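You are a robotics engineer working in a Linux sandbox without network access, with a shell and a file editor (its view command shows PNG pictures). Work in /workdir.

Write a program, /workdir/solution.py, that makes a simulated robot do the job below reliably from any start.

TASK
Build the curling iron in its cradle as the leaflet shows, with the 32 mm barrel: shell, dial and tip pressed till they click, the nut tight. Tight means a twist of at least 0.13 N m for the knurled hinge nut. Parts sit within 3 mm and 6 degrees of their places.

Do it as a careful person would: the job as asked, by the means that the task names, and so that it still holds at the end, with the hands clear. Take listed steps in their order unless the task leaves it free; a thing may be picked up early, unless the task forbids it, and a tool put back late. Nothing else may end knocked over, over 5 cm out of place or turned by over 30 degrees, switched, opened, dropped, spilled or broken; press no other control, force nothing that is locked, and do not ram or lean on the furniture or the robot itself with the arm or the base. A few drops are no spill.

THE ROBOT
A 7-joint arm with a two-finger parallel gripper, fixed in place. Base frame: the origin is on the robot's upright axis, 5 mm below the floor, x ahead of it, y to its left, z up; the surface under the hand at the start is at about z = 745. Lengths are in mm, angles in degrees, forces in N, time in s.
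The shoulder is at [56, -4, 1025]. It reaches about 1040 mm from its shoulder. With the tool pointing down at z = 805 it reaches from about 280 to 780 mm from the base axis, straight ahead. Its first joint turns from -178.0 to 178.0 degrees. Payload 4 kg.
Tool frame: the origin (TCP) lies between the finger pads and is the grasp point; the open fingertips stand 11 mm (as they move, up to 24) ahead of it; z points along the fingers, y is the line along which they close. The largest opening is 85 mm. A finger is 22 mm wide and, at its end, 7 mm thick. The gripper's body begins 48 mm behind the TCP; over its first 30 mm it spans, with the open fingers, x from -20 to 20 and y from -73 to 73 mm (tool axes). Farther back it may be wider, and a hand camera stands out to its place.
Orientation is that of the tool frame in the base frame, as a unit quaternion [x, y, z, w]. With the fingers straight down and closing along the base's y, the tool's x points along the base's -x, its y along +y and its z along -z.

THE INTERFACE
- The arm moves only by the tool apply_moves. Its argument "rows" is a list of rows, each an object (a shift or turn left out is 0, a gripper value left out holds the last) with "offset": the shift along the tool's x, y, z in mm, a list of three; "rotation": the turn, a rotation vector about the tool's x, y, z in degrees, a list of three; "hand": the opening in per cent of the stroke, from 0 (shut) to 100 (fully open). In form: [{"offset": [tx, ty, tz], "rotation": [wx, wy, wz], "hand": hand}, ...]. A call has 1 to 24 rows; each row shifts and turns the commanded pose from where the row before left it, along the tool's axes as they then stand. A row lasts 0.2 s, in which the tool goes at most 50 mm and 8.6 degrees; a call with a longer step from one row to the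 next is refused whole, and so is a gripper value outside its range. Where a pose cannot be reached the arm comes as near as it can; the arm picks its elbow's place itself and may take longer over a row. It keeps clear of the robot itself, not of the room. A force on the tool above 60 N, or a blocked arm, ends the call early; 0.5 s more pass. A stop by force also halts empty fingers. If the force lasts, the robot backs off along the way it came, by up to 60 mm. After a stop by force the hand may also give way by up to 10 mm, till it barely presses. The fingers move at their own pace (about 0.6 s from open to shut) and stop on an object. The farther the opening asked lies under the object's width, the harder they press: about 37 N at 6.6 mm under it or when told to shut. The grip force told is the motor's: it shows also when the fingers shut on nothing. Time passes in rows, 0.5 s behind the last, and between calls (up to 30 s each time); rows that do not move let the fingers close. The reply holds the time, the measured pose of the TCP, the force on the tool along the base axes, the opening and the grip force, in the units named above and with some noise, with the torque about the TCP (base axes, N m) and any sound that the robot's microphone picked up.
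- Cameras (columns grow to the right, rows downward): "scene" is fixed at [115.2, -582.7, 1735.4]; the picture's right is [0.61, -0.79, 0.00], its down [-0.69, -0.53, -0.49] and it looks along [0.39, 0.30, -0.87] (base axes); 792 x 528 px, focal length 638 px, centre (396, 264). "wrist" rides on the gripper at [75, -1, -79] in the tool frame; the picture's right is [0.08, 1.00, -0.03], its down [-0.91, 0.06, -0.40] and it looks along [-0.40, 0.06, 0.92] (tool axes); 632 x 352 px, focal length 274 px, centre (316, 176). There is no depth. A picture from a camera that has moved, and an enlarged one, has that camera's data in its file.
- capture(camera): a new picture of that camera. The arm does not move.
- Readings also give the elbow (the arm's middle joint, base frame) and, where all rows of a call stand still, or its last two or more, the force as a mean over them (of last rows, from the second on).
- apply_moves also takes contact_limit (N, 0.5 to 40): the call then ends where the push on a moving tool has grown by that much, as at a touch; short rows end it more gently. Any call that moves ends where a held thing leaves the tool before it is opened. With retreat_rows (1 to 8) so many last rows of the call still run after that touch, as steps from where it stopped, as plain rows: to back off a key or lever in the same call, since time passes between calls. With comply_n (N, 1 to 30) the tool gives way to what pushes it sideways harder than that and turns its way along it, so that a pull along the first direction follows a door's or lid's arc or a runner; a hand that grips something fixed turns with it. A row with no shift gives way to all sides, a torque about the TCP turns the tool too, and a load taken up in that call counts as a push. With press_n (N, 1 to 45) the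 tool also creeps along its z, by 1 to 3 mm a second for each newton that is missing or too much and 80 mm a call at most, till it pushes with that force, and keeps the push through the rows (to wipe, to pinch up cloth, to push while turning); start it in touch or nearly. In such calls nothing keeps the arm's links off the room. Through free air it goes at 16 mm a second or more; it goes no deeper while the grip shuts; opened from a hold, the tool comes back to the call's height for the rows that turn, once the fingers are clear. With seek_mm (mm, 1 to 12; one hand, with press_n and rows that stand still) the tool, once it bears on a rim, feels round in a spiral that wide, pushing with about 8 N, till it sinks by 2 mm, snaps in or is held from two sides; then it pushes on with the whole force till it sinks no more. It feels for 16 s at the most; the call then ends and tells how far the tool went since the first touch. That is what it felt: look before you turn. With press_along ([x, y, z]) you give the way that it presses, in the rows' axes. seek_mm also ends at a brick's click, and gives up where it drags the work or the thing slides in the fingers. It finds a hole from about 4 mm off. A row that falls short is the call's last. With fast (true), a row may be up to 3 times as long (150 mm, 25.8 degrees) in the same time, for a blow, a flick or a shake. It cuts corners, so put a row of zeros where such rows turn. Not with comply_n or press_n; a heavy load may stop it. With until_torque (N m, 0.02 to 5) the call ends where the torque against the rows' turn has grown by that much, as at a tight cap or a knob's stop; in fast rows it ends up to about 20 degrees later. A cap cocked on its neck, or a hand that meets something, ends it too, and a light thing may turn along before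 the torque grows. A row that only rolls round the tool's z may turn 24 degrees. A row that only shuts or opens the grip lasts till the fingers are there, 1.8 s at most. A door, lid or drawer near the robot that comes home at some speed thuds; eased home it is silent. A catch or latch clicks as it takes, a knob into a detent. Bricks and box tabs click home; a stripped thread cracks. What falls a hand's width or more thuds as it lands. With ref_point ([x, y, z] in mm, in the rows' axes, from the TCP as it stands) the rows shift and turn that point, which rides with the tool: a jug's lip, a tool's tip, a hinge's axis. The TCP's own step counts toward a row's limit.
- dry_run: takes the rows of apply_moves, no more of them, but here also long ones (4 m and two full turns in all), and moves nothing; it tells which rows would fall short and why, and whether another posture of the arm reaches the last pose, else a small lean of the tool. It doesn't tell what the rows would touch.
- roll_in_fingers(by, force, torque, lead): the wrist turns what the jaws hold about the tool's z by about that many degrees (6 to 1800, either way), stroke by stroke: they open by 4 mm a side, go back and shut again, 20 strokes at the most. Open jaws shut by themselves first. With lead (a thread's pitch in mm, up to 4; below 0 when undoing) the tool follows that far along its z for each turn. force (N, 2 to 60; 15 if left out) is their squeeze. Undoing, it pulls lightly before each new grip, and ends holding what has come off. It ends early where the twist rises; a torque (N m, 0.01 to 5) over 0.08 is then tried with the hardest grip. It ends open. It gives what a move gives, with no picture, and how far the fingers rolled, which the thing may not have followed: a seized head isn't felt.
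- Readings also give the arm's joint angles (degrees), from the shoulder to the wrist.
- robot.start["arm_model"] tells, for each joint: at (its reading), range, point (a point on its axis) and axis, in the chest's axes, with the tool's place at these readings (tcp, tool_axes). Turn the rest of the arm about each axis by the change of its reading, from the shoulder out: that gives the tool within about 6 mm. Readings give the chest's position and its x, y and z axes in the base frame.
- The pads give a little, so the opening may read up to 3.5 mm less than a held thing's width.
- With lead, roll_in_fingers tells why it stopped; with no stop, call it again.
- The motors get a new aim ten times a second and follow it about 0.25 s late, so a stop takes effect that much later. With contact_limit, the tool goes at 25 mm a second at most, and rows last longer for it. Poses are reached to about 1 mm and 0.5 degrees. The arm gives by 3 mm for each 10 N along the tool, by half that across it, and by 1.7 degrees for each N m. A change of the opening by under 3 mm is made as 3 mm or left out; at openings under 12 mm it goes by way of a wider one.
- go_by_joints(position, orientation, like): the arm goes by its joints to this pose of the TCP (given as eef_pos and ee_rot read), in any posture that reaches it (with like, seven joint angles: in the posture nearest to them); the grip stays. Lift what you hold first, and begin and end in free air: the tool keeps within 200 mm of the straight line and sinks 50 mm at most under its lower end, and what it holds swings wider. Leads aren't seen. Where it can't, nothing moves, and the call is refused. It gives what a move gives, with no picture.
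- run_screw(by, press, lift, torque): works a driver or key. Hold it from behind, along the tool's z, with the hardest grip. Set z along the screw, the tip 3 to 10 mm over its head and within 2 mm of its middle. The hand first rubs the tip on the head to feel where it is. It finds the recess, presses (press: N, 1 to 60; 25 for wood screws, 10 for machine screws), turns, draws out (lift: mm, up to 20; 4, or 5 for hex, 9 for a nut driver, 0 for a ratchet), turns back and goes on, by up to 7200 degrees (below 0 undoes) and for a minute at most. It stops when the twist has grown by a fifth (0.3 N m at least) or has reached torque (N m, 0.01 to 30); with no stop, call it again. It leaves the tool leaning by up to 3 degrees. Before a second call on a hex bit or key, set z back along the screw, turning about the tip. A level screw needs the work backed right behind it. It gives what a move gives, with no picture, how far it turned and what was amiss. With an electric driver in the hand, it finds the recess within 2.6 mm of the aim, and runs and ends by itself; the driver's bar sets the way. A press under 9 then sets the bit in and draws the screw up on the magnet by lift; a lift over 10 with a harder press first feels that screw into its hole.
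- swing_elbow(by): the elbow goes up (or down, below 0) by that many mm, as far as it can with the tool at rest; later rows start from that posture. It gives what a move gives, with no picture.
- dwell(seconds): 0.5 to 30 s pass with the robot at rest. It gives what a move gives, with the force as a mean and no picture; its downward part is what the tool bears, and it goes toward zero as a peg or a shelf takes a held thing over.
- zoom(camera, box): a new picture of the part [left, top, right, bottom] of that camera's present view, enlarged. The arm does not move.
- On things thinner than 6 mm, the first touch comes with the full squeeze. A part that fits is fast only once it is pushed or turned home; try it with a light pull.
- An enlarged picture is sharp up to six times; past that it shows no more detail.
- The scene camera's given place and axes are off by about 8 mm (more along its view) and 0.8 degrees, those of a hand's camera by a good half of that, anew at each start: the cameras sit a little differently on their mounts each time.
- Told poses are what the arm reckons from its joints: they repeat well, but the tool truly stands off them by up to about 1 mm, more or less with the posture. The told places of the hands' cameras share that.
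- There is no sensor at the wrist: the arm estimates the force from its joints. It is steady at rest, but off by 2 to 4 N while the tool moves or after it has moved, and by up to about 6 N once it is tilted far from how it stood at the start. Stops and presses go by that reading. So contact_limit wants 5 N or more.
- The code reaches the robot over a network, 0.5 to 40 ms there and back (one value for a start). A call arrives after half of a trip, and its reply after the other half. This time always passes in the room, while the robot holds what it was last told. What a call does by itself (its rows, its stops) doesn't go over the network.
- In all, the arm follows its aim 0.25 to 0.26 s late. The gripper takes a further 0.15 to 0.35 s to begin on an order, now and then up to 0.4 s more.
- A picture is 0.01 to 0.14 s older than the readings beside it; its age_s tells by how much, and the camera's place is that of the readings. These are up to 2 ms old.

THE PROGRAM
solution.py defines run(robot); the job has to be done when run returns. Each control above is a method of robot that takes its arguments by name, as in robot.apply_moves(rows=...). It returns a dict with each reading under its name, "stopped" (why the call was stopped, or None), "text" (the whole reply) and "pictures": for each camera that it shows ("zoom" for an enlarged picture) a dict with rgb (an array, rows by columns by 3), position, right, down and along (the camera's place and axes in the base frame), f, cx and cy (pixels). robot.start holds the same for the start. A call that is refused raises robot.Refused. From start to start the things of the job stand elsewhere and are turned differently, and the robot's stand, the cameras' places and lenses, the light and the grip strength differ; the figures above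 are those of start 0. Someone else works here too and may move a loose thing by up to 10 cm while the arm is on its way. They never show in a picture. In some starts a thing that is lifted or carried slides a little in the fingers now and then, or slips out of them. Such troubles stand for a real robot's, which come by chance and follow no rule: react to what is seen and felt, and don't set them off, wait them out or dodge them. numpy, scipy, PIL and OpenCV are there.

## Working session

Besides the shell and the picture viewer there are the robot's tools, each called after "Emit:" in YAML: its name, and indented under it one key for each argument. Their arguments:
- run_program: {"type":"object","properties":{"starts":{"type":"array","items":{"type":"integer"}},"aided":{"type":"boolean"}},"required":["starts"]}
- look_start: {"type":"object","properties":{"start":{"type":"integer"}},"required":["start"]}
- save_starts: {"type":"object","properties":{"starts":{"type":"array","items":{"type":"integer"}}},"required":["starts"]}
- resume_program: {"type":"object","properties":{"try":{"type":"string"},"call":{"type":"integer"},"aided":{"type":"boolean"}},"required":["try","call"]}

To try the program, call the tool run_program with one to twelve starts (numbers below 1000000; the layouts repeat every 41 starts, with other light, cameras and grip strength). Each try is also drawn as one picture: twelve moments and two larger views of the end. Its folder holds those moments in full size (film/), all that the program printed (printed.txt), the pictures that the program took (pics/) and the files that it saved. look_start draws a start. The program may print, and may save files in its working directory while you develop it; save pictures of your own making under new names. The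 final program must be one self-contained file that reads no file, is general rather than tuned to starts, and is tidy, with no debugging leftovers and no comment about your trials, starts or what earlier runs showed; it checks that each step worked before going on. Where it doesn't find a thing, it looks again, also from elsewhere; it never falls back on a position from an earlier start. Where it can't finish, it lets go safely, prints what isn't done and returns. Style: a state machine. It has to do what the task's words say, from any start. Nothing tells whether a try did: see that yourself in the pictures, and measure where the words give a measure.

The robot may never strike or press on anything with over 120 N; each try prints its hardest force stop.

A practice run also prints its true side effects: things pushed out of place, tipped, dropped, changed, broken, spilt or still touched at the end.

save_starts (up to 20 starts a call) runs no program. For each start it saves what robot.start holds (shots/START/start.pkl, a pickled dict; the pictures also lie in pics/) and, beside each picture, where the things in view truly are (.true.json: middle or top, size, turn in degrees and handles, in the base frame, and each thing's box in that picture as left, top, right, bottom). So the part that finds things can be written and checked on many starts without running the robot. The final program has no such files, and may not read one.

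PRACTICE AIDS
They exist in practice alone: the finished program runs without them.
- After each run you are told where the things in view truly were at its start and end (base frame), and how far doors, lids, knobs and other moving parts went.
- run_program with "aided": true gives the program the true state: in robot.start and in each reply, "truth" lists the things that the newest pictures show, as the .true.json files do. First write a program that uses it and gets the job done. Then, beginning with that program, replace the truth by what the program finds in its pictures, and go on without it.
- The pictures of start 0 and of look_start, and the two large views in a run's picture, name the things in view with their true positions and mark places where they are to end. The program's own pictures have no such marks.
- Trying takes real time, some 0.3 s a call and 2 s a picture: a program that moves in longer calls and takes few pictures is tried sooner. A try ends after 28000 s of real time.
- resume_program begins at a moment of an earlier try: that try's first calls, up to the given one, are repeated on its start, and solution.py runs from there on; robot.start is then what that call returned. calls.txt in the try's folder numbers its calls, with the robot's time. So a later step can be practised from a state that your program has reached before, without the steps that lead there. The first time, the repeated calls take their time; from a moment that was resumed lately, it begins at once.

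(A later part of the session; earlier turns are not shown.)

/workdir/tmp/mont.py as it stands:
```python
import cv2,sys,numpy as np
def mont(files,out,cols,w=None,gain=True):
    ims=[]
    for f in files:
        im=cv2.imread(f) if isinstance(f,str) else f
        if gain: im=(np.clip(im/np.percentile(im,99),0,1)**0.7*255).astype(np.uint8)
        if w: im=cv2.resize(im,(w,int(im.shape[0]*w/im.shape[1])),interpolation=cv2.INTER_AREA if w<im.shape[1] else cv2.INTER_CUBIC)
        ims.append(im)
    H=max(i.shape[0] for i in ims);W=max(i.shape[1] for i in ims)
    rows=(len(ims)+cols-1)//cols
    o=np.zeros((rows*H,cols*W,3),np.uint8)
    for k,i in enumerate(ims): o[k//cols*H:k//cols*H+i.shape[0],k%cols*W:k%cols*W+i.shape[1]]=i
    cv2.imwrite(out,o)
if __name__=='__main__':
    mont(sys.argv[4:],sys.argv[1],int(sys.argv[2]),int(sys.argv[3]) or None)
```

Emit:
resume_program:
  try: "012_start14"
  call: 134

```text
start 14: the program ran to its end; ended at 220 s after 40 calls; force stops 0; side effects: mi button is still touched; picture: runs/016_start14/film.png
truly, at the start (base frame, mm): lower handle shell middle [537.0, -378.0, 763.0], turned -85.0 degrees; medium barrel middle [494.0, 256.0, 755.0], turned 84.0 degrees; control board middle [286.0, -389.0, 756.0], turned -150.0 degrees; cord swivel middle [443.0, -406.0, 747.0], turned 39.0 degrees; power button middle [388.0, 424.0, 748.0], turned -167.0 degrees; iron clamp middle [385.0, -132.0, 752.0], turned 91.0 degrees; upper handle shell middle [301.0, -514.0, 747.0], turned -167.0 degrees; heat dial middle [355.0, -403.0, 745.0], turned 147.0 degrees; knurled hinge nut middle [413.0, 93.0, 745.0], turned 130.0 degrees; cool tip middle [398.0, 364.0, 754.0], turned 175.0 degrees; leaflet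 middle [785.0, -172.0, 871.0], turned -102.0 degrees
truly, at the end (base frame, mm): lower handle shell middle [507.0, -147.0, 780.0], turned -97.0 degrees; medium barrel middle [523.0, -3.0, 773.0], turned -43.0 degrees; control board middle [507.0, -159.0, 785.0], turned -97.0 degrees; cord swivel middle [496.0, -245.0, 771.0], turned -97.0 degrees; power button middle [504.0, -190.0, 790.0], turned 136.0 degrees; iron clamp middle [385.0, -132.0, 752.0], turned 91.0 degrees; upper handle shell middle [301.0, -514.0, 747.0], turned -167.0 degrees; heat dial middle [355.0, -403.0, 745.0], turned 147.0 degrees; knurled hinge nut middle [413.0, 93.0, 745.0], turned 130.0 degrees; cool tip middle [398.0, 364.0, 754.0], turned 175.0 degrees; leaflet middle [785.0, -172.0, 871.0], turned -102.0 degrees
start [-0.  -0.7 -2.8]
touch t 135.9 [ 0.2 -0.3  0.1] [-1.4, 0.3, 2.3] stopped in row 5:  {}
seek t 153.0 [ 2.  -0.5  2.6] [-1.7, 1.68, 9.81]  {'the tool went since the first touch': [-0.2, -1.7, -2.6]}
start [ 1.  -0.3 -2.5]
touch t 156.8 [ 1.5 -0.6  2.4] [0.0, 0.5, 4.4] stopped in row 6:  {}
seek t 173.9 [-0.5 -1.   3.7] [-1.85, 1.43, 10.18]  {'the tool went since the first touch': [0.7, 1.8, -1.1]}
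start [ 0.4  1.1 -2.7]
touch t 177.2 [ 0.7  1.7 -2.2] [0.8, 1.1, 4.6] stopped in row 3:  {}
seek t 182.3 [-1.   2.8  4. ] [0.47, 1.32, 9.29] stopped in row 2:  {'the tool went since the first touch': [-1.4, 2.0, -5.4]}
start [-0.8 -1.3 -3.6]
touch t 185.7 [-1.  -1.5 -2.8] [-0.3, 1.0, 4.0] stopped in row 3:  {}
seek t 202.8 [-0.2 -2.7 -2. ] [-2.23, -0.12, 9.87]  {'the tool went since the first touch': [0.3, -1.0, -0.2]}
start [-0.3  1.8 -2. ]
bear t 205.8 [-0.1  1.4  2.4] [-2.4, 1.0, 2.7]  {}
down t 207.2 [0.5 0.  4.6] [0.9, 1.0, 2.4] stopped in row 4:  {}
start [ 1.1 -0.2 -2.1]
bear t 210.2 [ 0.7 -0.3  2.2] [-0.7, 0.6, 3.9]  {}
down t 211.6 [ 0.6 -0.1  4.5] [-1.2, 0.1, 2.9] stopped in row 4:  {}
start [-0.1  1.2 -3. ]
bear t 214.6 [0.1 0.9 2.3] [1.4, -1.9, 3.2]  {}
down t 216.1 [0.2 1.1 4.7] [0.7, 0.2, 2.7] stopped in row 5:  {}
start [-1.  -0.3 -2.3]
bear t 219.1 [ 0.2 -1.   1.7] [-3.3, -1.3, 5.0]  {}
down t 220.4 [-0.3 -1.2  2.6] [-3.7, -0.5, 4.3] stopped in row 4:  {}
```

```bash
cd /workdir; head -c 2500 runs/016_start14/printed.txt
```

```text
start [-0.  -0.7 -2.8]
touch t 135.9 [ 0.2 -0.3  0.1] [-1.4, 0.3, 2.3] stopped in row 5:  {}
seek t 153.0 [ 2.  -0.5  2.6] [-1.7, 1.68, 9.81]  {'the tool went since the first touch': [-0.2, -1.7, -2.6]}
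start [ 1.  -0.3 -2.5]
touch t 156.8 [ 1.5 -0.6  2.4] [0.0, 0.5, 4.4] stopped in row 6:  {}
seek t 173.9 [-0.5 -1.   3.7] [-1.85, 1.43, 10.18]  {'the tool went since the first touch': [0.7, 1.8, -1.1]}
start [ 0.4  1.1 -2.7]
touch t 177.2 [ 0.7  1.7 -2.2] [0.8, 1.1, 4.6] stopped in row 3:  {}
seek t 182.3 [-1.   2.8  4. ] [0.47, 1.32, 9.29] stopped in row 2:  {'the tool went since the first touch': [-1.4, 2.0, -5.4]}
start [-0.8 -1.3 -3.6]
touch t 185.7 [-1.  -1.5 -2.8] [-0.3, 1.0, 4.0] stopped in row 3:  {}
seek t 202.8 [-0.2 -2.7 -2. ] [-2.23, -0.12, 9.87]  {'the tool went since the first touch': [0.3, -1.0, -0.2]}
start [-0.3  1.8 -2. ]
bear t 205.8 [-0.1  1.4  2.4] [-2.4, 1.0, 2.7]  {}
down t 207.2 [0.5 0.  4.6] [0.9, 1.0, 2.4] stopped in row 4:  {}
start [ 1.1 -0.2 -2.1]
bear t 210.2 [ 0.7 -0.3  2.2] [-0.7, 0.6, 3.9]  {}
down t 211.6 [ 0.6 -0.1  4.5] [-1.2, 0.1, 2.9] stopped in row 4:  {}
start [-0.1  1.2 -3. ]
bear t 214.6 [0.1 0.9 2.3] [1.4, -1.9, 3.2]  {}
down t 216.1 [0.2 1.1 4.7] [0.7, 0.2, 2.7] stopped in row 5:  {}
start [-1.  -0.3 -2.3]
bear t 219.1 [ 0.2 -1.   1.7] [-3.3, -1.3, 5.0]  {}
down t 220.4 [-0.3 -1.2  2.6] [-3.7, -0.5, 4.3] stopped in row 4:  {}
```

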